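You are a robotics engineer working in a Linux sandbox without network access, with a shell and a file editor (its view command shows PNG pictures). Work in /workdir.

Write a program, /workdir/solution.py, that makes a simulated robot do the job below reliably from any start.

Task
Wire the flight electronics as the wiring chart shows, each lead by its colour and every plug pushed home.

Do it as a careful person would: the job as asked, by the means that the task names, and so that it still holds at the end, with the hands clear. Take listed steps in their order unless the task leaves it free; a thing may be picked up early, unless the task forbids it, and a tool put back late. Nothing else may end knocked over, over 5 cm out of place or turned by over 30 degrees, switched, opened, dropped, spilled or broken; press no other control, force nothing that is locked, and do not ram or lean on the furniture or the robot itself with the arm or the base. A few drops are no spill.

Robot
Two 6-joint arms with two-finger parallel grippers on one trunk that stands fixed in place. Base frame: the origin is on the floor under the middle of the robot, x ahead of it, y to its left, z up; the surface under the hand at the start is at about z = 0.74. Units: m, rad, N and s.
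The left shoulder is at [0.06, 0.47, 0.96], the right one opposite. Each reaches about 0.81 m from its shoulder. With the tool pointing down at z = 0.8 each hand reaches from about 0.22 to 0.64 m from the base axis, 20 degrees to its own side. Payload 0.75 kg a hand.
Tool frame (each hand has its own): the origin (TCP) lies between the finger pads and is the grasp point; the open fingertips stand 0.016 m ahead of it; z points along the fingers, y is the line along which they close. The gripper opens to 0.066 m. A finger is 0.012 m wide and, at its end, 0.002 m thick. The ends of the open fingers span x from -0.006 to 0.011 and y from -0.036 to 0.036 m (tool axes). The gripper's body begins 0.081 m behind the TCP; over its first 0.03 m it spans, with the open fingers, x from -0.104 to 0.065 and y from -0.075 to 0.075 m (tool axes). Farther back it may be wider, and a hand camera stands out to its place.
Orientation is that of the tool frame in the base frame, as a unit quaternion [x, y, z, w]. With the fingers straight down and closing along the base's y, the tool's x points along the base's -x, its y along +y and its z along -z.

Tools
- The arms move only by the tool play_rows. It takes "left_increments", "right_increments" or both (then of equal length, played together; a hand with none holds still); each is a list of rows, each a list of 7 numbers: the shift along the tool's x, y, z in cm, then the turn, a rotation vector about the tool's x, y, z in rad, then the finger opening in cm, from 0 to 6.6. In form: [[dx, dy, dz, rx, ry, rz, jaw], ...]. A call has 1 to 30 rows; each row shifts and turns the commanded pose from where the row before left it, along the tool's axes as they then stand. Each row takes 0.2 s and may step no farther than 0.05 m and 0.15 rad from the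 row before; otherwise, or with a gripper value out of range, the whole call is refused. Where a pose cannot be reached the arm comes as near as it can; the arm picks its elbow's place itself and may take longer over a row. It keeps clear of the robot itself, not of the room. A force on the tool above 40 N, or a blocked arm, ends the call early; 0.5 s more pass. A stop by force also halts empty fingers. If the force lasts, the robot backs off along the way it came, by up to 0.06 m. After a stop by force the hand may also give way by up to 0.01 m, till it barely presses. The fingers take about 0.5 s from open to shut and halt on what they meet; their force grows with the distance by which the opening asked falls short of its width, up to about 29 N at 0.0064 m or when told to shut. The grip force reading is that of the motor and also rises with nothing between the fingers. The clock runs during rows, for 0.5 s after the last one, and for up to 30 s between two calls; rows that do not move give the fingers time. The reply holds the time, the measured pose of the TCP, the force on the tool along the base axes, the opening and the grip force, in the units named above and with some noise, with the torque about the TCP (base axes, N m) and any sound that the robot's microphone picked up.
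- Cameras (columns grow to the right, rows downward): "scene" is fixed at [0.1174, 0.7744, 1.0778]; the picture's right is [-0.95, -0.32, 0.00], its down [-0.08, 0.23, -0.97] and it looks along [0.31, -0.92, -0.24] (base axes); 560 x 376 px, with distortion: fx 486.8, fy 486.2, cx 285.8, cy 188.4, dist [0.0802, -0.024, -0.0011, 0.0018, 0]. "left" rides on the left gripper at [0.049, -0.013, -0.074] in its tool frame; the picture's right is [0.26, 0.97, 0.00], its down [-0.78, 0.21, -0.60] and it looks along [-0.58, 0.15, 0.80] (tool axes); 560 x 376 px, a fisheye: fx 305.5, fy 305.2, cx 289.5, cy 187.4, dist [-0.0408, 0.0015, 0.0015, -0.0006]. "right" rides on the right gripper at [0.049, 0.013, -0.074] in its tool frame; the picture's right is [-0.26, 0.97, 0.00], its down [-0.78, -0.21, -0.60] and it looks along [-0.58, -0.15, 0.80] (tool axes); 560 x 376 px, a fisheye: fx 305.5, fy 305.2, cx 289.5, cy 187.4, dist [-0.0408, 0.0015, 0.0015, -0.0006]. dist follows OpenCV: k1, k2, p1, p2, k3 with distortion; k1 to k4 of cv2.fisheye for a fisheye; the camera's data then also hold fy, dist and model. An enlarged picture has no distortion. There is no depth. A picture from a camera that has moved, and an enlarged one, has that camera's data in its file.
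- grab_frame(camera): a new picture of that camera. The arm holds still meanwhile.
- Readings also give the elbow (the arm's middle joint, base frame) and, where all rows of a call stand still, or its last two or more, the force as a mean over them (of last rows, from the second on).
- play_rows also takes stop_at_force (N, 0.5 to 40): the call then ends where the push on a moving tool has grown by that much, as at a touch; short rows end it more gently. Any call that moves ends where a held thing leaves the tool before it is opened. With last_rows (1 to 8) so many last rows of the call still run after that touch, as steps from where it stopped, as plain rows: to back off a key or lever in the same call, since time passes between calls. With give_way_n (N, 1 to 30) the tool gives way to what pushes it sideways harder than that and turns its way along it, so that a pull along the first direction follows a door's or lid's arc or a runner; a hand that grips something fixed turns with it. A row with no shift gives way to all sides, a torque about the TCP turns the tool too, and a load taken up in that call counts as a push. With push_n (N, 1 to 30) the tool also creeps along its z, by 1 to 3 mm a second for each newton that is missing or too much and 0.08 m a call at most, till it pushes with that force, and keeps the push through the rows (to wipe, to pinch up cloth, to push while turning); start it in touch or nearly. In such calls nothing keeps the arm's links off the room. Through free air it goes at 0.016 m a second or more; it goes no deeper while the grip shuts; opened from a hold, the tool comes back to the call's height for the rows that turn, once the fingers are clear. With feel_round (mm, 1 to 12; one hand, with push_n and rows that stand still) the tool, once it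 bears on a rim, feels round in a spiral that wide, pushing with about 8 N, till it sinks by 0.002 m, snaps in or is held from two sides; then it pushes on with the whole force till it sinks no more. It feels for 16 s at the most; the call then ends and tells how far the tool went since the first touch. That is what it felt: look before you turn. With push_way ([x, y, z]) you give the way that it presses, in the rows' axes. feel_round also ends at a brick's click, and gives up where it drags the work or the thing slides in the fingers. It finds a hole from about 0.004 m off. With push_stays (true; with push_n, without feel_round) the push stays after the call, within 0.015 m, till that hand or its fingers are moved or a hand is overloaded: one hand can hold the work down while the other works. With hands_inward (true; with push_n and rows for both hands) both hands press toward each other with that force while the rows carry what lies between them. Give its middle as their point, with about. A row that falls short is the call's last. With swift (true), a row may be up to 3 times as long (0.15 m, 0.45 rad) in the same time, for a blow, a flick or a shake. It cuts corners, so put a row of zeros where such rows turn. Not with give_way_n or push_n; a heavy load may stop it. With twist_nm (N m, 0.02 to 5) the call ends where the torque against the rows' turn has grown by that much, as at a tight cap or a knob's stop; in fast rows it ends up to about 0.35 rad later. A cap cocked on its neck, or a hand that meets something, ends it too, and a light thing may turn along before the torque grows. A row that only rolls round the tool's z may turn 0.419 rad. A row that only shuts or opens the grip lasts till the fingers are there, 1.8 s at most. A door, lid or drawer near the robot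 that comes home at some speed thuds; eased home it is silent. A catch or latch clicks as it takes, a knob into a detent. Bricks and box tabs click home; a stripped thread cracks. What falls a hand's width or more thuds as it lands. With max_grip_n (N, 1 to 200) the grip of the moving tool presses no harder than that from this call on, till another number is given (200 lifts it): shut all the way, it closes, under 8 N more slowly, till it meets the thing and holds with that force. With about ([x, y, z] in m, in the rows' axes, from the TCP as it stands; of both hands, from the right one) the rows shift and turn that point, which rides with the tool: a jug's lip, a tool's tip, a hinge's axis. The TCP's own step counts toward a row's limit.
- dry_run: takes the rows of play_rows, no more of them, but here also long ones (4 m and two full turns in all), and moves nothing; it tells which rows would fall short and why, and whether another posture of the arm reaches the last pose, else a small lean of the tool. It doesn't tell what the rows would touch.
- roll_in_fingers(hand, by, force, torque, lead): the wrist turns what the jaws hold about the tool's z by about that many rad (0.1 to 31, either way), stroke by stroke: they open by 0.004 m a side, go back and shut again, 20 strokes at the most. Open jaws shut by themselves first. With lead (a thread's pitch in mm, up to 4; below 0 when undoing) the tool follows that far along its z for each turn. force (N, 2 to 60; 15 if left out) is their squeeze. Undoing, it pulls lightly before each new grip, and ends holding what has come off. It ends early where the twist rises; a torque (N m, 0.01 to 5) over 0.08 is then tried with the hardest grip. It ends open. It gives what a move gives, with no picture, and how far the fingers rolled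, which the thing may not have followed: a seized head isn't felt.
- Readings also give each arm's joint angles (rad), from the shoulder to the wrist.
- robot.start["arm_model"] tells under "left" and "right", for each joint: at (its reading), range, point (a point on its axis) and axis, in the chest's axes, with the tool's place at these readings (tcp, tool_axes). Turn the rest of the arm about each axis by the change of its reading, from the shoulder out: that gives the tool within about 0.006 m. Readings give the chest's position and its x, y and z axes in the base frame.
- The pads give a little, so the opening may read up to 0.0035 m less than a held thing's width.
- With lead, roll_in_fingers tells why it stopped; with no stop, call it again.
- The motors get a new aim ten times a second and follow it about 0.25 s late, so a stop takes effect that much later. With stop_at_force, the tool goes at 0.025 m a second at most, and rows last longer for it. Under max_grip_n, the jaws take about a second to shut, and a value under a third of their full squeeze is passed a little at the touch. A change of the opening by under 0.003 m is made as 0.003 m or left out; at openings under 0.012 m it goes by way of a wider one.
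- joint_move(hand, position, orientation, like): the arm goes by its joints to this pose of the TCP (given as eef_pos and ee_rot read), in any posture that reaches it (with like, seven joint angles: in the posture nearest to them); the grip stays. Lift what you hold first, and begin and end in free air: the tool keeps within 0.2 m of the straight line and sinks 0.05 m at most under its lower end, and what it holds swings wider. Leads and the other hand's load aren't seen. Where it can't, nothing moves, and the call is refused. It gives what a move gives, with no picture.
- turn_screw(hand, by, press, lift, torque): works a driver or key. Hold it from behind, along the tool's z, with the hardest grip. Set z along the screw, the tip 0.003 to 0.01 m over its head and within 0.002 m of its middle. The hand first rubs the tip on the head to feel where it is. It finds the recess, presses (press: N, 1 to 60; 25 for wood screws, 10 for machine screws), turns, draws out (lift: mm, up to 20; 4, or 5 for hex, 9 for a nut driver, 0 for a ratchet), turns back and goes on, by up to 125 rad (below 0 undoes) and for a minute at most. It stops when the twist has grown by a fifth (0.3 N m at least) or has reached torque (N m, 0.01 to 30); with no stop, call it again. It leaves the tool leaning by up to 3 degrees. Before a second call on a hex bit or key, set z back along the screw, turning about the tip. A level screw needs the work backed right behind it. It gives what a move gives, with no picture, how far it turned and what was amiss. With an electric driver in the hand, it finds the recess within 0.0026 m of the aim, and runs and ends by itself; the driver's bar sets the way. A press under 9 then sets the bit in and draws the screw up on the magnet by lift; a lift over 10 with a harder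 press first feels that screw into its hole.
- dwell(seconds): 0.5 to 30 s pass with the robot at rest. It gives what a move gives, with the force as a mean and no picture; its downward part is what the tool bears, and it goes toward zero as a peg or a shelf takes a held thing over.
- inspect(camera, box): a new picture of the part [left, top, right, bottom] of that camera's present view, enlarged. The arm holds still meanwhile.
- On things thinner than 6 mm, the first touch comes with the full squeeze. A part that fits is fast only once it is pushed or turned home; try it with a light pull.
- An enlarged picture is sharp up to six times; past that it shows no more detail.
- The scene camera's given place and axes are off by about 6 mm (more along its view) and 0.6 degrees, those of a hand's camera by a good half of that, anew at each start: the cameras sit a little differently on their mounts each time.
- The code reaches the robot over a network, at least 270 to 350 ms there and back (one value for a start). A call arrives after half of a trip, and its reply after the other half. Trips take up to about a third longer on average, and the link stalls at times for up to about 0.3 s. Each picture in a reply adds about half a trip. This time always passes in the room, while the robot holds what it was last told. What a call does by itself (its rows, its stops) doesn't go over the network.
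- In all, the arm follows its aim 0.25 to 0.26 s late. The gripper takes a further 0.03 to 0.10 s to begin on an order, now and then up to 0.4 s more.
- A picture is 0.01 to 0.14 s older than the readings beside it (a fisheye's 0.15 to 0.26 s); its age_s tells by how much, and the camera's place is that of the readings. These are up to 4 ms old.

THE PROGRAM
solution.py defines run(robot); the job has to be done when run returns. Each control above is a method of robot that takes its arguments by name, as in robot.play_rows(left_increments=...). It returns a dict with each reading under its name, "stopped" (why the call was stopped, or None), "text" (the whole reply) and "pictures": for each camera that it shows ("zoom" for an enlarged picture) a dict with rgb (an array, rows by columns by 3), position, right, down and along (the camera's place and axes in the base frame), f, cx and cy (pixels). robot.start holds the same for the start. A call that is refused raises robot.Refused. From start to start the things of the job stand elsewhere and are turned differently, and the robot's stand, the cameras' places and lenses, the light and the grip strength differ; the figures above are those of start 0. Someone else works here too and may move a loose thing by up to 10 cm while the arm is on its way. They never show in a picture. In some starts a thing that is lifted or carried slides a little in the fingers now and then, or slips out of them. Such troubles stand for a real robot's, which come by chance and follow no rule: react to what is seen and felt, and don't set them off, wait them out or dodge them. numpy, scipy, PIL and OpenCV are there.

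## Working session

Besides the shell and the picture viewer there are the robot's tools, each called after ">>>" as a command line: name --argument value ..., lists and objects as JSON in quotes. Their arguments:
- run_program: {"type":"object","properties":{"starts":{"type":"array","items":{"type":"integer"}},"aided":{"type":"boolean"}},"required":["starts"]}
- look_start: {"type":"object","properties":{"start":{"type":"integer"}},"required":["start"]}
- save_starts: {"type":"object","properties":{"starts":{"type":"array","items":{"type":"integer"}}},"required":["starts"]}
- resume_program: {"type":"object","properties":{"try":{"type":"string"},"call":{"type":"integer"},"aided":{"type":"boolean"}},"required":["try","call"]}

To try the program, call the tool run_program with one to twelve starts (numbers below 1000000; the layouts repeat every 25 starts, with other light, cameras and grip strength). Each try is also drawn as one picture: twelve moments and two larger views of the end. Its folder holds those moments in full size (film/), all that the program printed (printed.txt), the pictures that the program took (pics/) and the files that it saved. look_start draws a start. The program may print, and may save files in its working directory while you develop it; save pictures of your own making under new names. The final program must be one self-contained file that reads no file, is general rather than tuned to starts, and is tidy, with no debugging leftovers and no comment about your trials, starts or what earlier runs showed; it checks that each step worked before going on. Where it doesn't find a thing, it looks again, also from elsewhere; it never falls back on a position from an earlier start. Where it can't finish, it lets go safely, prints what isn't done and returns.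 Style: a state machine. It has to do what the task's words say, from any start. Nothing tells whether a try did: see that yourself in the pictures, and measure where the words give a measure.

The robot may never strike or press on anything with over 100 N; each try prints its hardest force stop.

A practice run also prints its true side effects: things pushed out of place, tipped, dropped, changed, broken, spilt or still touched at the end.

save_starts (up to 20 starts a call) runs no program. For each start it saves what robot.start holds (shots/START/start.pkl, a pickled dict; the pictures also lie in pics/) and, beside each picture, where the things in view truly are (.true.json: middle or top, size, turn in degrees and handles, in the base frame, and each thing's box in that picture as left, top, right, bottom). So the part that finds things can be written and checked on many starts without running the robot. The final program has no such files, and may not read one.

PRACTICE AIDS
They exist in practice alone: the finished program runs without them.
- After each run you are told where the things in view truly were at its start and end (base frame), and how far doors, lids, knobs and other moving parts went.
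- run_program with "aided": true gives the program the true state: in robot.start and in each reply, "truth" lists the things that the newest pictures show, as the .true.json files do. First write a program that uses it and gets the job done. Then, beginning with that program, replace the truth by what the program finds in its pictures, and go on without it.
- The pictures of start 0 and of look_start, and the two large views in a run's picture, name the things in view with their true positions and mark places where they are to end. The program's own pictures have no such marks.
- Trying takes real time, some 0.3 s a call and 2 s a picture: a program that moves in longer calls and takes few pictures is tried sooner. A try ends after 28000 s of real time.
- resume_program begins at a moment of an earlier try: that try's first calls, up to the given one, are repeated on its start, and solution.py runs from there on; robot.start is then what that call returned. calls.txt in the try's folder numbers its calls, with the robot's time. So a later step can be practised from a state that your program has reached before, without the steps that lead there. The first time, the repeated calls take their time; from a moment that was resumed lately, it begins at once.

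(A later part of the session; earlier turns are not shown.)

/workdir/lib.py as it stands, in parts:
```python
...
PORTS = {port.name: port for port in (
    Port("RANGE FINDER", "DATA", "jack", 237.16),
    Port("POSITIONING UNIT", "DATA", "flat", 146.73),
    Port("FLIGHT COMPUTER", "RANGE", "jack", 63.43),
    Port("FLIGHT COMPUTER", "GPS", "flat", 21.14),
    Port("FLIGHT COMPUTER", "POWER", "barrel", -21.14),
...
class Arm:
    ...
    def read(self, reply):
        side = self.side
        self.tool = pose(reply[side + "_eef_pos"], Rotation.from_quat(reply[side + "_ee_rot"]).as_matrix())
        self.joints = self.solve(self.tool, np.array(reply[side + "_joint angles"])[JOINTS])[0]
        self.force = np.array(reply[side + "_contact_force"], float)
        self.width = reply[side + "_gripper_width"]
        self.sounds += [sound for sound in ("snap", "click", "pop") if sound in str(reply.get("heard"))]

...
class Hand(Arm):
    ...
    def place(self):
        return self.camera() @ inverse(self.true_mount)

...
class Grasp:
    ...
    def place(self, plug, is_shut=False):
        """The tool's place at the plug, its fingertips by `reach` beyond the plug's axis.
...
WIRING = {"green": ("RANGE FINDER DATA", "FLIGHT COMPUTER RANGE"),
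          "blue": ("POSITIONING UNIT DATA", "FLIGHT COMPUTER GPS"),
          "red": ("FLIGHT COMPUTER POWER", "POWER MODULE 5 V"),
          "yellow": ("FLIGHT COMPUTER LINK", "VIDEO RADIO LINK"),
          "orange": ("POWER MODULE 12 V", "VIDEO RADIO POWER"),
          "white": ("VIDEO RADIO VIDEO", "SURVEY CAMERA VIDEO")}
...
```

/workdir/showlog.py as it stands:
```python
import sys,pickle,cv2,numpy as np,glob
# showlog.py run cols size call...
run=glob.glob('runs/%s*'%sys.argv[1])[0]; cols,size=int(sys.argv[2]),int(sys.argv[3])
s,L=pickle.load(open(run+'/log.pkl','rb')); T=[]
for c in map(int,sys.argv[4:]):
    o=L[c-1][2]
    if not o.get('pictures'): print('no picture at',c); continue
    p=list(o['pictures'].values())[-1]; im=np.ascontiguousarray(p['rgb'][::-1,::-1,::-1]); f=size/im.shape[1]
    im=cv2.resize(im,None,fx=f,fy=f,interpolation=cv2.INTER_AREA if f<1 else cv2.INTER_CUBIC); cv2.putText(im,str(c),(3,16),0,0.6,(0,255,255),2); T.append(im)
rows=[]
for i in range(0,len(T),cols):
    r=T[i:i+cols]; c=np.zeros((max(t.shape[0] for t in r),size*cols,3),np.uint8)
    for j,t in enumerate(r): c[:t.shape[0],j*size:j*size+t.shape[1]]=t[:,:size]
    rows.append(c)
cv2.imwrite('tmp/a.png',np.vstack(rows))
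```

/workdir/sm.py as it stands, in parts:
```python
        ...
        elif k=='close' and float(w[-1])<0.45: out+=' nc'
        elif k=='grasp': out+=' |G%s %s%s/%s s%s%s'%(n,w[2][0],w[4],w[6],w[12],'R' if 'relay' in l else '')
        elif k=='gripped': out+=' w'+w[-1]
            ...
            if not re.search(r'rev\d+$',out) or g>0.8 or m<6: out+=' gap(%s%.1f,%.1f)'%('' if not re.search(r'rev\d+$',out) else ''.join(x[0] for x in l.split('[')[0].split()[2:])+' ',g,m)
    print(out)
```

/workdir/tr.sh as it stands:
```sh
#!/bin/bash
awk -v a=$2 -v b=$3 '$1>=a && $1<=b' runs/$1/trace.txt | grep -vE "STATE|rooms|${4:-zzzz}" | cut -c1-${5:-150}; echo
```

>>> run_program --starts '[16,17,18,19,20,21,22,23]'

```text
start 16: the program ran to its end; ended at 852 s after 490 calls; force stops 0; side effects: none; picture: runs/025_start16/film.png
truly, at the start (base frame, m): green lead middle [0.387, 0.131, 0.742]; green plug middle [0.509, 0.098, 0.745], turned -118.0 degrees; green plug middle [0.483, 0.049, 0.745], turned -118.0 degrees; blue lead middle [0.387, 0.231, 0.742]; blue plug middle [0.506, 0.262, 0.745], turned -88.0 degrees; blue plug middle [0.508, 0.206, 0.745], turned -88.0 degrees; red lead middle [0.304, -0.191, 0.743]; red plug middle [0.404, -0.107, 0.746], turned -61.0 degrees; red plug middle [0.425, -0.181, 0.746], turned -71.0 degrees; yellow lead middle [0.37, -0.106, 0.742]; yellow plug middle [0.494, -0.076, 0.746], turned -85.0 degrees; yellow plug middle [0.49, -0.133, 0.746], turned -84.0 degrees; orange lead middle [0.343, -0.468, 0.742]; orange plug middle [0.439, -0.39, 0.746], turned -64.0 degrees; orange plug middle [0.464, -0.44, 0.746], turned -64.0 degrees; white lead middle [0.32, -0.373, 0.742]
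truly, at the end (base frame, m): green lead middle [0.432, 0.132, 0.755]; green plug middle [0.548, 0.22, 0.772], turned -90.0 degrees; green plug middle [0.548, 0.048, 0.772], turned -90.0 degrees; blue lead middle [0.429, 0.081, 0.757]; blue plug middle [0.546, 0.006, 0.772], turned 90.0 degrees; blue plug middle [0.545, 0.13, 0.772], turned 90.0 degrees; red lead middle [0.429, -0.102, 0.755]; red plug middle [0.546, -0.036, 0.772], turned -89.0 degrees; red plug middle [0.546, -0.153, 0.772], turned -90.0 degrees; yellow lead middle [0.476, -0.163, 0.764]; yellow plug middle [0.547, -0.315, 0.772], turned -92.0 degrees; yellow plug middle [0.547, -0.079, 0.772], turned 91.0 degrees; orange lead middle [0.435, -0.237, 0.753]; orange plug middle [0.545, -0.272, 0.773], turned -90.0 degrees; orange plug middle [0.546, -0.197, 0.772], turned -90.0 degrees; white lead middle [0.431, -0.398, 0.755]

start 17: the program ran to its end; ended at 782 s after 458 calls; force stops 0; side effects: none; picture: runs/025_start17/film.png
truly, at the start (base frame, m): green lead middle [0.353, 0.044, 0.742]; green plug middle [0.456, 0.116, 0.745], turned -68.0 degrees; green plug middle [0.477, 0.064, 0.745], turned -68.0 degrees; blue lead middle [0.344, 0.246, 0.742]; blue plug middle [0.467, 0.231, 0.745], turned -110.0 degrees; blue plug middle [0.447, 0.178, 0.745], turned -110.0 degrees; red lead middle [0.383, -0.258, 0.742]; red plug middle [0.465, -0.167, 0.746], turned -58.0 degrees; red plug middle [0.5, -0.213, 0.746], turned -56.0 degrees; yellow lead middle [0.358, -0.044, 0.742]; yellow plug middle [0.478, -0.007, 0.746], turned -86.0 degrees; yellow plug middle [0.482, -0.063, 0.746], turned -86.0 degrees; orange lead middle [0.317, -0.454, 0.742];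 orange plug middle [0.424, -0.391, 0.746], turned -73.0 degrees; orange plug middle [0.441, -0.444, 0.746], turned -73.0 degrees; white lead middle [0.365, -0.314, 0.744]
truly, at the end (base frame, m): green lead middle [0.433, 0.134, 0.754]; green plug middle [0.548, 0.22, 0.772], turned -90.0 degrees; green plug middle [0.548, 0.048, 0.772], turned -90.0 degrees; blue lead middle [0.428, 0.072, 0.756]; blue plug middle [0.545, 0.13, 0.772], turned -90.0 degrees; blue plug middle [0.545, 0.006, 0.772], turned -91.0 degrees; red lead middle [0.428, -0.098, 0.756]; red plug middle [0.546, -0.036, 0.772], turned -90.0 degrees; yellow lead middle [0.452, -0.194, 0.767]; yellow plug middle [0.547, -0.315, 0.773], turned -90.0 degrees; yellow plug middle [0.547, -0.078, 0.772], turned -90.0 degrees; orange lead middle [0.436, -0.255, 0.765]; orange plug middle [0.545, -0.272, 0.773], turned -90.0 degrees; white lead middle [0.443, -0.354, 0.757]; white plug middle [0.545, -0.358, 0.772], turned -91.0 degrees; white plug middle [0.545, -0.444, 0.773], turned -93.0 degrees

start 18: the program ran to its end; ended at 784 s after 490 calls; force stops 0; side effects: none; picture: runs/025_start18/film.png
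truly, at the start (base frame, m): green lead middle [0.388, 0.079, 0.742]; green plug middle [0.514, 0.077, 0.745], turned -104.0 degrees; green plug middle [0.501, 0.023, 0.745], turned -104.0 degrees; blue lead middle [0.392, 0.219, 0.742]; blue plug middle [0.515, 0.206, 0.745], turned -109.0 degrees; blue plug middle [0.496, 0.153, 0.745], turned -109.0 degrees; red lead middle [0.361, -0.172, 0.742]; red plug middle [0.485, -0.177, 0.746], turned -105.0 degrees; red plug middle [0.47, -0.231, 0.746], turned -105.0 degrees; yellow lead middle [0.376, -0.031, 0.742]; yellow plug middle [0.497, -0.064, 0.746], turned -118.0 degrees; yellow plug middle [0.47, -0.113, 0.746], turned -118.0 degrees; orange lead middle [0.265, -0.359, 0.743]; orange plug middle [0.383, -0.389, 0.749], turned -115.0 degrees; orange plug middle [0.368, -0.421, 0.746], turned -114.0 degrees; white lead middle [0.336, -0.367, 0.742]
truly, at the end (base frame, m): green lead middle [0.432, 0.126, 0.755]; green plug middle [0.548, 0.22, 0.772], turned -90.0 degrees; green plug middle [0.548, 0.048, 0.772], turned -90.0 degrees; blue lead middle [0.43, 0.082, 0.754]; blue plug middle [0.545, 0.13, 0.772], turned -90.0 degrees; blue plug middle [0.545, 0.006, 0.772], turned -90.0 degrees; red lead middle [0.428, -0.101, 0.755]; red plug middle [0.545, -0.036, 0.772], turned -89.0 degrees; red plug middle [0.545, -0.153, 0.773], turned -90.0 degrees; yellow lead middle [0.488, -0.237, 0.769]; yellow plug middle [0.547, -0.078, 0.772], turned -90.0 degrees; yellow plug middle [0.547, -0.316, 0.773], turned -87.0 degrees; orange lead middle [0.463, -0.293, 0.764]; orange plug middle [0.545, -0.197, 0.773], turned -90.0 degrees; orange plug middle [0.545, -0.272, 0.773], turned -89.0 degrees; white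 lead middle [0.435, -0.376, 0.754]

start 19: the program ran to its end; ended at 1158 s after 662 calls; force stops 0; side effects: none; picture: runs/025_start19/film.png
truly, at the start (base frame, m): green lead middle [0.336, 0.043, 0.742]; green plug middle [0.461, 0.046, 0.745], turned -101.0 degrees; green plug middle [0.45, -0.009, 0.745], turned -102.0 degrees; blue lead middle [0.379, 0.198, 0.742]; blue plug middle [0.501, 0.217, 0.745], turned -94.0 degrees; blue plug middle [0.497, 0.162, 0.745], turned -94.0 degrees; red lead middle [0.391, -0.255, 0.742]; red plug middle [0.487, -0.178, 0.746], turned -64.0 degrees; red plug middle [0.511, -0.228, 0.746], turned -64.0 degrees; yellow lead middle [0.327, -0.13, 0.742]; yellow plug middle [0.435, -0.065, 0.746], turned -72.0 degrees; yellow plug middle [0.452, -0.118, 0.746], turned -72.0 degrees; orange lead middle [0.281, -0.401, 0.742]; orange plug middle [0.393, -0.349, 0.746], turned -78.0 degrees; orange plug middle [0.405, -0.403, 0.746], turned -78.0 degrees; white lead middle [0.367, -0.358, 0.743]
truly, at the end (base frame, m): green lead middle [0.431, 0.082, 0.756]; green plug middle [0.548, 0.17, 0.772], turned -90.0 degrees; green plug middle [0.548, -0.002, 0.772], turned -90.0 degrees; blue lead middle [0.413, 0.072, 0.756]; blue plug middle [0.393, -0.039, 0.745], turned -158.0 degrees; blue plug middle [0.545, 0.08, 0.772], turned -90.0 degrees; red lead middle [0.428, -0.139, 0.754]; red plug middle [0.546, -0.086, 0.772], turned -90.0 degrees; red plug middle [0.545, -0.203, 0.773], turned -90.0 degrees; yellow lead middle [0.512, -0.297, 0.77]; yellow plug middle [0.547, -0.129, 0.772], turned -89.0 degrees; yellow plug middle [0.545, -0.368, 0.772], turned -81.0 degrees;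 orange lead middle [0.479, -0.329, 0.767]; orange plug middle [0.546, -0.322, 0.773], turned -89.0 degrees; orange plug middle [0.546, -0.247, 0.772], turned -90.0 degrees; white lead middle [0.433, -0.418, 0.756]
Not done: the blue lead is not home in FLIGHT COMPUTER GPS.
Not done: the yellow lead is not home in VIDEO RADIO LINK.

start 20: the program ran to its end; ended at 839 s after 503 calls; force stops 1, the hardest at 40 N; side effects: none; picture: runs/025_start20/film.png
truly, at the start (base frame, m): green lead middle [0.363, 0.101, 0.742]; green plug middle [0.489, 0.108, 0.745], turned -100.0 degrees; green plug middle [0.479, 0.053, 0.745], turned -100.0 degrees; blue lead middle [0.343, 0.196, 0.742]; blue plug middle [0.465, 0.219, 0.745], turned -92.0 degrees; blue plug middle [0.462, 0.163, 0.745], turned -92.0 degrees; red lead middle [0.34, -0.188, 0.742]; red plug middle [0.45, -0.132, 0.746], turned -76.0 degrees; red plug middle [0.464, -0.186, 0.746], turned -76.0 degrees; yellow lead middle [0.324, -0.069, 0.742]; yellow plug middle [0.436, -0.013, 0.746], turned -77.0 degrees; yellow plug middle [0.449, -0.068, 0.746], turned -77.0 degrees; orange lead middle [0.313, -0.47, 0.742]; orange plug middle [0.41, -0.392, 0.746], turned -64.0 degrees; orange plug middle [0.434, -0.442, 0.746], turned -64.0 degrees; white lead middle [0.317, -0.316, 0.742]
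truly, at the end (base frame, m): green lead middle [0.432, 0.13, 0.755]; green plug middle [0.548, 0.22, 0.772], turned -90.0 degrees; green plug middle [0.548, 0.048, 0.772], turned -90.0 degrees; blue lead middle [0.428, 0.063, 0.755]; blue plug middle [0.545, 0.13, 0.772], turned -91.0 degrees; blue plug middle [0.545, 0.006, 0.772], turned -90.0 degrees; red lead middle [0.428, -0.088, 0.755]; red plug middle [0.546, -0.036, 0.772], turned -89.0 degrees; red plug middle [0.545, -0.153, 0.773], turned -90.0 degrees; yellow lead middle [0.439, -0.196, 0.758]; yellow plug middle [0.547, -0.078, 0.772], turned -90.0 degrees; yellow plug middle [0.547, -0.315, 0.772], turned -91.0 degrees; orange lead middle [0.426, -0.238, 0.756]; orange plug middle [0.545, -0.197, 0.772], turned -89.0 degrees; orange plug middle [0.545, -0.272, 0.773], turned -91.0 degrees; white lead middle [0.436, -0.396, 0.757]

start 21: the program ran to its end; ended at 963 s after 575 calls; force stops 1, the hardest at 40 N; side effects: none; picture: runs/025_start21/film.png
truly, at the start (base frame, m): green lead middle [0.373, 0.014, 0.742]; green plug middle [0.487, 0.067, 0.745], turned -78.0 degrees; green plug middle [0.499, 0.012, 0.745], turned -78.0 degrees; blue lead middle [0.375, 0.236, 0.742]; blue plug middle [0.497, 0.218, 0.745], turned -111.0 degrees; blue plug middle [0.476, 0.166, 0.745], turned -111.0 degrees; red lead middle [0.356, -0.231, 0.742]; red plug middle [0.461, -0.166, 0.746], turned -71.0 degrees; red plug middle [0.479, -0.22, 0.746], turned -72.0 degrees; yellow lead middle [0.344, -0.131, 0.742]; yellow plug middle [0.44, -0.05, 0.746], turned -63.0 degrees; yellow plug middle [0.465, -0.1, 0.746], turned -63.0 degrees; orange lead middle [0.374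, -0.419, 0.742]; orange plug middle [0.491, -0.38, 0.746], turned -85.0 degrees; orange plug middle [0.497, -0.436, 0.746], turned -85.0 degrees; white lead middle [0.313, -0.287, 0.744]
truly, at the end (base frame, m): green lead middle [0.432, 0.126, 0.756]; green plug middle [0.548, 0.22, 0.772], turned -90.0 degrees; green plug middle [0.548, 0.048, 0.772], turned -90.0 degrees; blue lead middle [0.433, 0.095, 0.755]; blue plug middle [0.545, 0.13, 0.772], turned -90.0 degrees; blue plug middle [0.545, 0.006, 0.772], turned -91.0 degrees; red lead middle [0.442, -0.116, 0.753]; red plug middle [0.545, -0.037, 0.771], turned -89.0 degrees; red plug middle [0.546, -0.153, 0.773], turned -91.0 degrees; yellow lead middle [0.44, -0.197, 0.756]; yellow plug middle [0.547, -0.078, 0.772], turned -90.0 degrees; yellow plug middle [0.547, -0.315, 0.772], turned -90.0 degrees; orange lead middle [0.447, -0.251, 0.761]; orange plug middle [0.545, -0.272, 0.772], turned -89.0 degrees; orange plug middle [0.545, -0.197, 0.773], turned -92.0 degrees; white lead middle [0.427, -0.394, 0.756]

start 22: the program ran to its end; ended at 818 s after 495 calls; force stops 0; side effects: none; picture: runs/025_start22/film.png
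truly, at the start (base frame, m): green lead middle [0.366, 0.078, 0.743]; green plug middle [0.489, 0.114, 0.745], turned -93.0 degrees; green plug middle [0.486, 0.059, 0.745], turned -93.0 degrees; blue lead middle [0.276, 0.07, 0.742]; blue plug middle [0.386, 0.126, 0.745], turned -76.0 degrees; blue plug middle [0.4, 0.072, 0.745], turned -76.0 degrees; red lead middle [0.367, -0.174, 0.745]; red plug middle [0.485, -0.177, 0.746], turned -101.0 degrees; red plug middle [0.482, -0.227, 0.746], turned -106.0 degrees; yellow lead middle [0.385, -0.102, 0.742]; yellow plug middle [0.503, -0.053, 0.746], turned -79.0 degrees; yellow plug middle [0.508, -0.108, 0.746], turned -83.0 degrees; orange lead middle [0.362, -0.404, 0.742]; orange plug middle [0.484, -0.421, 0.746], turned -111.0 degrees; orange plug middle [0.465, -0.473, 0.746], turned -111.0 degrees; white lead middle [0.394, -0.245, 0.742]
truly, at the end (base frame, m): green lead middle [0.441, 0.132, 0.769]; green plug middle [0.548, 0.048, 0.772], turned 88.0 degrees; green plug middle [0.548, 0.22, 0.772], turned -90.0 degrees; blue lead middle [0.429, 0.063, 0.754]; blue plug middle [0.545, 0.13, 0.772], turned -90.0 degrees; blue plug middle [0.545, 0.006, 0.772], turned -90.0 degrees; red lead middle [0.461, -0.078, 0.762]; red plug middle [0.546, -0.036, 0.772], turned 88.0 degrees; red plug middle [0.545, -0.152, 0.772], turned 87.0 degrees; yellow lead middle [0.441, -0.191, 0.757]; yellow plug middle [0.547, -0.078, 0.772], turned -90.0 degrees; yellow plug middle [0.547, -0.315, 0.772], turned -91.0 degrees; orange lead middle [0.432, -0.24, 0.763]; white lead middle [0.437, -0.408, 0.76]; white plug middle [0.545, -0.445, 0.772], turned -90.0 degrees; white plug middle [0.545, -0.358, 0.773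], turned -90.0 degrees

start 23: the program ran to its end; ended at 1030 s after 607 calls; force stops 1, the hardest at 40 N; side effects: none; picture: runs/025_start23/film.png
truly, at the start (base frame, m): green lead middle [0.342, 0.03, 0.742]; green plug middle [0.445, 0.103, 0.745], turned -67.0 degrees; green plug middle [0.466, 0.051, 0.745], turned -67.0 degrees; blue lead middle [0.341, 0.263, 0.742]; blue plug middle [0.456, 0.217, 0.745], turned -124.0 degrees; blue plug middle [0.424, 0.171, 0.745], turned -125.0 degrees; red lead middle [0.347, -0.241, 0.743]; red plug middle [0.46, -0.178, 0.746], turned -70.0 degrees; red plug middle [0.465, -0.235, 0.746], turned -76.0 degrees; yellow lead middle [0.357, -0.083, 0.742]; yellow plug middle [0.481, -0.067, 0.746], turned -96.0 degrees; yellow plug middle [0.476, -0.123, 0.746], turned -96.0 degrees; orange lead middle [0.293, -0.351, 0.742]; orange plug middle [0.411, -0.31, 0.746], turned -87.0 degrees; orange plug middle [0.415, -0.366, 0.746], turned -84.0 degrees; white lead middle [0.369, -0.295, 0.744]
truly, at the end (base frame, m): green lead middle [0.432, 0.128, 0.755]; green plug middle [0.548, 0.22, 0.772], turned -90.0 degrees; green plug middle [0.548, 0.048, 0.772], turned -90.0 degrees; blue lead middle [0.428, 0.071, 0.755]; blue plug middle [0.545, 0.13, 0.772], turned -90.0 degrees; blue plug middle [0.545, 0.006, 0.772], turned -90.0 degrees; red lead middle [0.463, -0.143, 0.756]; red plug middle [0.546, -0.036, 0.771], turned -90.0 degrees; red plug middle [0.545, -0.154, 0.772], turned -87.0 degrees; yellow lead middle [0.441, -0.189, 0.755]; yellow plug middle [0.547, -0.078, 0.772], turned -90.0 degrees; yellow plug middle [0.547, -0.315, 0.772], turned -90.0 degrees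; orange lead middle [0.435, -0.234, 0.755]; white lead middle [0.489, -0.322, 0.758]; white plug middle [0.545, -0.445, 0.772], turned -91.0 degrees; steel probe middle [0.608, 0.573, 0.786], turned -90.0 degrees
```

```bash
cd /workdir
python3 - <<'E'
s=open('sm.py').read()
s=s.replace("'R' if 'relay' in l else '')","('R' if 'relay' in l else '')+('T' if 'roll 0' not in l and 'roll' in l else '')+('c' if 'covered' in l else ''))")
s=s.replace("    print(out)","    if len(sys.argv)>2: out='\\n'.join(l for l in out.split('\\n') if not re.fullmatch(r'\\d+ [^:]*: \\|G\\d+ \\S+ s[\\d.]+(R w[\\d.]+| w[\\d.]+ p (P\\S+ )?<snap> (P\\S+ )?gap\\((-[\\d.]+|0\\.\\d),\\S+)( sea\\d)?( rev12 finish)?',l))\n    print(out)")
open('sm.py','w').write(s)
E
python3 sm.py 025_start19; python3 sm.py '025_start[12][^9]' odd
```

```text
##### runs/025_start19
 sea1
19 green FC RANGE: |G21 r35/18 s19.9 w9.6 p P17:8.8 <snap> P19:13.4 gap(0.3,9.5)
47 blue PU DATA: |G50 l20/18 s16.9 w15.8 p P19:3.2 <snap> P21:7.0 gap(0.2,10.0)
77 green RF DATA: |G79 l15/18 s19.9 w9.6 p P17:8.8 <snap> P19:11.7 gap(-0.7,9.6)
105 blue FC GPS: |G107 l15/18 s16.9R w15.8
116 blue FC GPS: |G118 l15/18 s11.9Rc w8.9
127 blue FC GPS: |G129 l25/18 s16.9R w18.2
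138 blue FC GPS: |G140 l25/18 s16.9R w17.5
149 blue FC GPS: |G151 l25/18 s16.9R w16.2
160 blue FC GPS: |G162 l25/18 s16.9R w16.2
171 blue FC GPS: |G173 l25/18 s16.9R w15.8
182 blue FC GPS: |G184 l15/18 s16.9R w15.8
193 blue FC GPS: |G195 r20/18 s16.9 nh
198 blue FC GPS: |G200 r20/18 s16.9 nh
202 blue FC GPS: |G204 r20/18 s16.9 nh
206 blue FC GPS: |G208 r20/18 s16.9 nh
210 blue FC GPS: |G212 r20/18 s16.9 nh
214 yellow VR LINK: |G216 r15/18 s16.9 w15.8 p P17:1.4- p P23:8.4 <snap> P25:11.7 gap(-0.1,9.9) sea1
260 white SC VIDEO: |G262 r15/18 s15.8 w17.8 p P19:4.4 <snap> P21:7.5 gap(-0.1,9.8)
289 red FC POWER: |G291 r20/18 s19.4 w10.6 p P15:4.6 <snap> P17:8.5 gap(0.4,9.9) sea1
318 yellow FC LINK: |G320 r15/18 s16.9 w15.8 p P19:7.3 <snap> P21:10.9 gap(0.6,9.9)
347 red PM 5 V: |G349 r15/18 s19.4 w10.6 p P19:7.4 <snap> P21:9.3 gap(0.0,7.5) sea1
378 orange PM 12 V: |G380 r15/18 s19.4 w10.6 p P19:6.3 <snap> P21:8.3 gap(-0.4,9.7)
407 white VR VIDEO: |G409 r15/21 s15.8c w17.8 p- p P25:6.2 <snap> P27:7.5 gap(1.0,8.3)
454 white VR VIDEO (retake): gap(1.2,8.4) w18.2 P15:7.6 gap(0.3,7.1)
470 orange VR POWER: |G472 r15/18 s19.4 w10.6 p P19:5.5 <snap> P21:8.6 gap(0.8,10.0) rev2 gap(VRL 3.9,2.9) gap(3.8,3.6) rev1 gap(VRV 0.2,3.0) gap(1.2,7.9) rev6 gap(FCG -0.0,0.0) gap(-0.0,0.0) rev3
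530 white VR VIDEO (retake): gap(0.6,7.5) sea2
538 yellow VR LINK: sea6
552 yellow VR LINK: nf sea1
556 yellow VR LINK: nf sea4
566 yellow VR LINK: nf sea1
570 yellow VR LINK: nf sea15 rev2 gap(VRL 3.4,2.6) gap(4.1,3.0) sea2
620 yellow VR LINK: sea1
624 yellow VR LINK: sea1
628 yellow VR LINK: rev1 gap(VRL 3.6,2.9) gap(4.4,2.8) rev1 gap(VRV -0.1,4.5) rev6 gap(FCG -0.0,0.0) gap(-0.0,0.0) rev4 finish
##### runs/025_start19
 sea1
116 blue FC GPS: |G118 l15/18 s11.9Rc w8.9
193 blue FC GPS: |G195 r20/18 s16.9 nh
198 blue FC GPS: |G200 r20/18 s16.9 nh
202 blue FC GPS: |G204 r20/18 s16.9 nh
206 blue FC GPS: |G208 r20/18 s16.9 nh
210 blue FC GPS: |G212 r20/18 s16.9 nh
214 yellow VR LINK: |G216 r15/18 s16.9 w15.8 p P17:1.4- p P23:8.4 <snap> P25:11.7 gap(-0.1,9.9) sea1
407 white VR VIDEO: |G409 r15/21 s15.8c w17.8 p- p P25:6.2 <snap> P27:7.5 gap(1.0,8.3)
454 white VR VIDEO (retake): gap(1.2,8.4) w18.2 P15:7.6 gap(0.3,7.1)
470 orange VR POWER: |G472 r15/18 s19.4 w10.6 p P19:5.5 <snap> P21:8.6 gap(0.8,10.0) rev2 gap(VRL 3.9,2.9) gap(3.8,3.6) rev1 gap(VRV 0.2,3.0) gap(1.2,7.9) rev6 gap(FCG -0.0,0.0) gap(-0.0,0.0) rev3
530 white VR VIDEO (retake): gap(0.6,7.5) sea2
538 yellow VR LINK: sea6
552 yellow VR LINK: nf sea1
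556 yellow VR LINK: nf sea4
566 yellow VR LINK: nf sea1
570 yellow VR LINK: nf sea15 rev2 gap(VRL 3.4,2.6) gap(4.1,3.0) sea2
620 yellow VR LINK: sea1
624 yellow VR LINK: sea1
628 yellow VR LINK: rev1 gap(VRL 3.6,2.9) gap(4.4,2.8) rev1 gap(VRV -0.1,4.5) rev6 gap(FCG -0.0,0.0) gap(-0.0,0.0) rev4 finish
```

```bash
cd /workdir && python3 sm.py '025_start[12][!9]' odd | cut -c1-230; ./tr.sh 025_start19 105 200 "order|lying|fix|descen|gripp" 100 | head -52; python3 showlog.py 025_start19 4 340 118 129 195 198 436 487 491 630
```

```text
##### runs/025_start16

48 blue FC GPS: |G50 l45/18 s16.9 w15.9 put_back
84 blue FC GPS: |G87 l45/18 s16.9 nc
150 blue FC GPS: |G152 l15/37 s1.5R |G154 l15/18 s-2.7Rc w18.1
290 white SC VIDEO: |G292 r15/15 s7.8c |G294 r15/50 s9.0Rc w2.2
332 yellow VR LINK: |G334 r15/18 s16.9 w15.9 p P17:2.0- p P19:7.5 <snap> P21:10.3 gap(0.3,9.9)
374 red FC POWER: |G376 r25/18 s19.4 w10.5 p P15:4.3 <snap> P17:8.1 gap(1.1,9.6)
401 red FC POWER (retake): gap(0.5,9.7)
404 yellow FC LINK: |G406 r20/18 s16.9c w15.9 p P23:7.4 <snap> P25:11.2 gap(0.3,9.8)
##### runs/025_start17

262 yellow VR LINK: |G264 r20/18 s16.9 w15.8 p P17:1.4- p P25:9.5 <snap> P27:11.6 gap(-0.4,9.9)
319 blue FC GPS: |G321 l35/18 s-0.1c w16.7 p P17:1.5- put_back
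402 green RF DATA:
##### runs/025_start18
 sea1
50 red FC POWER: |G52 r25/18 s19.4 w10.9 p P17:4.7 gap(2.8,9.8)
79 red FC POWER (retake): gap(3.3,9.6) w10.7 P9:6.9 <snap> P11:7.5 gap(1.3,9.7) sea1
244 white VR VIDEO: |G246 r15/18 s15.8c w17.9 p P17:6.0 <snap> P19:8.0 gap(-0.5,8.8)
312 green FC RANGE: |G314 l25/18 s19.9 w9.6 p P19:9.6 gap(3.6,9.8)
340 green FC RANGE (retake): gap(3.9,9.8) w9.9 P17:9.0 <snap> P19:12.9 gap(-0.6,9.5)
412 green RF DATA:
414 green RF DATA: |G416 l15/21 s4.9 w9.6 p P25:10.3 gap(3.9,9.4)
445 green RF DATA (retake): gap(4.2,9.6) w9.4 P17:8.3 <snap> P19:12.0 gap(-0.3,9.6) rev12 finish
##### runs/025_start20
 sea2
72 orange PM 12 V: |G74 r15/15 s0.9c w10.5 p P21:7.1 <snap> P23:9.4 gap(-0.4,9.8)
276 green FC RANGE: |G279 l20/18 s19.9 w9.7 p P21:9.9- p P7:1.9 <F40> gap(4.1,1.3) rev1 gap(FCR 4.8,1.1) gap(-0.0,0.0) sea1
357 blue FC GPS: |G359 l35/18 s16.9 w16.0 p- p P15:4.7 <snap> P17:8.2 gap(0.1,9.9)
431 blue PU DATA: |G433 l15/18 s16.9 w16.0 p- p- p P13:2.7 <snap> P15:5.6 gap(1.4,9.7)
472 blue PU DATA (retake): gap(0.4,9.2) rev12 finish
##### runs/025_start21
 sea1
126 red FC POWER: |G128 r25/18 s19.4 w10.3 p P15:5.1 <snap> P17:9.3 gap(1.3,9.9)
153 red FC POWER (retake): gap(0.7,9.5)
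155 yellow FC LINK: |G157 r20/18 s3.3c |G159 r15/9 s-0.7Rc w16.1
168 yellow FC LINK: |G170 r20/15 s-0.2c |G172 r15/12 s-2.2Rc w15.9
183 yellow FC LINK: |G185 r20/15 s1.3c w15.9 p P19:7.7 <snap> P21:12.1 gap(-0.1,9.6)
224 green FC RANGE: |G226 l20/18 s19.9 w9.7 p P15:9.5 gap(4.1,9.8)
252 green FC RANGE (retake): gap(3.6,9.9) w9.4 P17:8.3 <snap> P19:12.3 gap(-0.6,9.9)
271 blue FC GPS: |G273 l35/18 s16.9 w15.9 p P19:3.9 <F40> gap(1.4,9.4)
300 blue FC GPS (retake): gap(1.3,9.4) w16.1 <snap> P7:7.1 gap(0.5,10.0)
340 green RF DATA: sea1
356 white SC VIDEO: |G358 r15/18 s7.3 w17.9 p- p P19:6.2 <snap> P21:8.4 gap(-0.4,9.7)
451 green RF DATA: |G454 l15/21 s0.4 w9.7 p P27:13.4 gap(4.1,9.7)
484 green RF DATA (retake): gap(3.7,9.7) w9.7 P17:10.2 <snap> P19:12.1 gap(-0.8,9.7) rev5 gap(FCP 1.1,9.6) gap(1.3,9.7) rev7
529 red FC POWER (retake): gap(1.1,9.4) gap(1.2,9.4) w10.3 P15:7.7 gap(1.0,9.8) rev1 gap(FCP 0.9,9.6) rev11 finish
##### runs/025_start22
 sea2
21 blue PU DATA (aside): |G23 l15/18 s-2.7Rc w16.0
33 green RF DATA: |G35 l15/18 s19.9 w9.9 p P23:8.5 gap(4.6,9.2)
63 green RF DATA (retake): gap(4.2,9.8) w9.6 P21:11.4 <snap> P23:13.0 gap(-0.5,9.2)
336 red FC POWER: |G338 r30/18 s3.9 |G340 r15/50 s5.5Rc w3.2 sea1
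353 red FC POWER: |G355 r30/18 s-3.1 w10.9 put_back sea1
##### runs/025_start23
 sea1
50 red FC POWER: |G52 r25/18 s19.4 w10.9 p P19:4.1 gap(4.8,9.8)
80 red FC POWER (retake): gap(4.8,9.9) w10.9 P19:6.7 <snap> P21:8.0 gap(0.4,9.8) sea1
131 green FC RANGE: |G133 l25/18 s19.9 w9.6 p P19:8.9 <F40> gap(4.4,9.9)
161 green FC RANGE (retake): gap(4.5,10.0) w9.6 P17:8.5 <snap> P19:12.7 gap(-0.2,9.7)
190 blue FC GPS: |G192 l40/18 s1.9c |G194 l15/50 s15.5Rc w2.5
204 blue FC GPS: |G206 l40/18 s16.9 w16.1 p P19:4.6 gap(4.1,10.0)
234 blue FC GPS (retake): gap(4.1,9.8) w16.1 P19:4.6 <snap> P21:8.1 gap(-0.2,9.9)
400 orange VR POWER: |G402 r15/18 s-0.6 |G404 r15/21 s-1.1 w10.9 p P19:6.8 <snap> P21:8.5 gap(0.0,9.7)
443 yellow VR LINK: |G445 r15/15 s8.8c w15.8 p P17:0.8- p P25:8.7 <snap> P27:11.2 gap(-0.2,9.7) rev6 gap(FCP 2.0,9.7) gap(1.7,9.7) rev5 gap(VRV 1.0,7.7) rev1
519 red FC POWER (retake): gap(1.4,9.7) w10.9 P15:7.9 gap(0.2,9.8) rev7 gap(VRV 1.0,9.6) gap(1.2,8.5) rev5
562 white VR VIDEO (retake): gap(1.1,9.3) w18.0 P15:7.1 gap(0.4,9.7) rev12 finish
105 gap RANGE FINDER DATA [-0.7 9.6] [0.7 0.1 -0.1 0.2 -0.6 -0.5]
105 ===== blue FLIGHT COMPUTER GPS 
107 found [-44.0 285.7 1.8 0.8 -0.3 -2.9]  0.97
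107 spot [-200.0 135.7] 3.24
107 grasp left pitch 15 station 18 opening 31.3 aside 0.0 spare 16.9 relay roll 0 
109 hover [-46.9 282.3 5.1 -1.2 0.1 -3.9]  0.95
111 close [-47.2 282.7 5.2 -0.7 0.6 -3.8] 0.92
116 ===== blue FLIGHT COMPUTER GPS 
118 found [-177.6 130.2 5.5 27.4 -29.8 -86.7] edge 0.86
118 spot [-185.0 82.2] 0.46
118 spot [-155.0 64.2] 0.53
118 spot [-140.0 40.2] 0.65
118 spot [-170.0 40.2] 0.67
118 spot [-110.0 40.2] 0.89
118 spot [-50.0 -19.8] 1.45
118 spot [-80.0 40.2] 1.51
118 spot [-125.0 124.2] 1.76
118 grasp left pitch 15 station 18 opening 24.2 aside -0.0 spare 11.9 relay roll 0 covered
120 hover [-183.0 140.7 7.2 34.3 -27.8 -86.4] edge 0.97
122 close [-182.3 138.8 8.1 33.9 -27.9 -86.4] 0.97
127 ===== blue FLIGHT COMPUTER GPS 
129 found [-127.4 109.5 4.9 -34.0 16.7 -49.7]  1.00
129 spot [-125.0 37.5] 0.16
129 grasp left pitch 25 station 18 opening 31.3 aside 0.0 spare 16.9 relay roll 0 
131 hover [-135.8 113.4 4.7 -34.7 19.1 -50.4]  0.98
133 close [-135.3 112.8 5.2 -34.5 19.2 -50.6] 0.97
138 ===== blue FLIGHT COMPUTER GPS 
140 found [-126.7 27.3 -0.3 -0.8 1.0 -62.7]  0.94
140 spot [-125.0 33.3] 0.06
140 grasp left pitch 25 station 18 opening 31.3 aside 0.0 spare 16.9 relay roll 0 
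142 hover [-137.3 34.4 3.0 -10.3 10.2 -63.9]  0.94
144 close [-136.7 32.8 3.3 -12.9 10.8 -63.9] 0.98
149 ===== blue FLIGHT COMPUTER GPS 
151 found [-130.7 26.6 1.2 -0.5 0.7 -62.1]  0.95
151 spot [-125.0 32.6] 0.06
151 grasp left pitch 25 station 18 opening 31.3 aside 0.0 spare 16.9 relay roll 0 
153 hover [-139.5 33.7 2.2 -6.6 7.2 -63.2]  0.97
155 close [-139.0 31.9 3.1 -7.4 7.4 -63.5] 0.97
160 ===== blue FLIGHT COMPUTER GPS 
162 found [-130.2 25.5 2.9 -0.2 0.3 -60.2]  0.96
162 spot [-125.0 31.5] 0.06
162 grasp left pitch 25 station 18 opening 31.3 aside 0.0 spare 16.9 relay roll 0 
164 hover [-136.9 32.2 1.4 -3.2 4.6 -61.1]  0.98
166 close [-136.4 31.0 2.8 -3.3 4.9 -61.1] 0.96
171 ===== blue FLIGHT COMPUTER GPS 
173 found [-130.9 26.2 3.5 -0.1 0.2 -59.4]  0.99
173 spot [-125.0 32.2] 0.06
173 grasp left pitch 25 station 18 opening 31.3 aside 0.0 spare 16.9 relay roll 0 
175 hover [-136.8 32.4 0.9 -1.3 3.1 -60.8]  0.94
177 close [-136.3 30.9 2.0 -1.0 3.1 -60.8] 0.91
182 ===== blue FLIGHT COMPUTER GPS 
184 found [-172.3 32.3 4.0 -0.1 -0.1 -87.6]  0.99
no picture at 436
no picture at 487
no picture at 491
```

View /workdir/tmp/a.png

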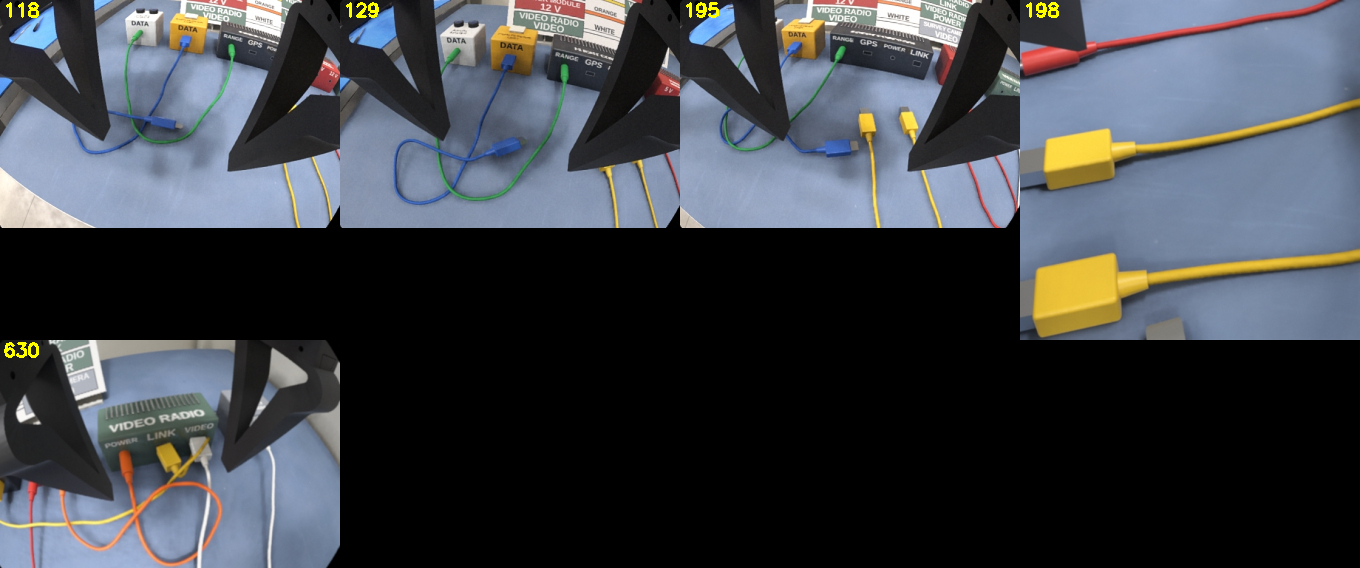

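```bash
cd /workdir
cat > t_cross.py <<'E'
import re,glob,sys,collections,numpy as np
from lib import PORTS,WIRING
S=collections.defaultdict(list)
for d in sorted(glob.glob('runs/'+sys.argv[1])):
    if '023_start16' in d: continue
    first={}; att=collections.Counter(); last={}; cur=None
    for l in open(d+'/trace.txt'):
        w=l.split()
        if len(w)<2: continue
        if w[1]=='lying': ly=eval(l[l.index('{'):])
        if w[1]=='=====':
            cur=(w[2],' '.join(x for x in w[3:] if x[0]!='(')); att[w[2]]+=('(' not in l)
        if w[1]=='found': pos=list(map(float,re.findall(r'\[([^\]]*)\]',l)[0].split()))
        if w[1]=='carried' and cur[0] not in first and len(ly.get(cur[0],[]))==2:
            ys=[p[1] for p in ly[cur[0]]]; k=int(np.argmin([abs(y-pos[1]) for y in ys])); j=WIRING[cur[0]].index(cur[1]); py=PORTS[cur[1]].place[1]*1000
            passes=(ys[k]-ys[1-k])*(py-ys[1-k])<0
            first[cur[0]]=('X' if k!=j else 'n')+('p' if passes else '-')
    for c,v in first.items(): S[c,v].append(att[c]-2)
for k,v in sorted(S.items()): print(k,v)
E
python3 t_cross.py '02[235]*'; python3 showlog.py 025_start19 4 340 409 411 413 454
```

```text
('blue', 'X-') [0, 12]
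('blue', 'Xp') [0]
('blue', 'n-') [0, 0, 0, 0, 0, 0, 0, 4, 3, 1, 0, 0, 0, 0, 1]
('blue', 'np') [12]
('green', 'Xp') [0]
('green', 'n-') [0, 0, 0, 1, 0, 0, 0, 0, 0, 0, 0, 0, 1, 1, 0, 1, 1, 0]
('orange', 'X-') [0, 0, 0]
('orange', 'Xp') [0, 0, 0]
('orange', 'n-') [0, 0, 0, 0, 0, 1, 0]
('orange', 'np') [1, 4, 1, 0, 0, 1]
('red', 'X-') [0]
('red', 'n-') [0, 0, 1, 0, 2, 0, 0, 0, 0, 0, 0, 0, 0, 0, 0, 0, 0]
('red', 'np') [2]
('white', 'X-') [1, 0, 0, 0]
('white', 'n-') [0, 1, 0, 0, 1, 0, 0, 0, 1, 0, 0, 0, 0]
('white', 'np') [0, 2]
('yellow', 'X-') [0, 0, 0, 0, 0]
('yellow', 'Xp') [0]
('yellow', 'n-') [0, 0, 1, 0, 0, 0, 0, 0, 8, 0, 2, 0, 1]
```

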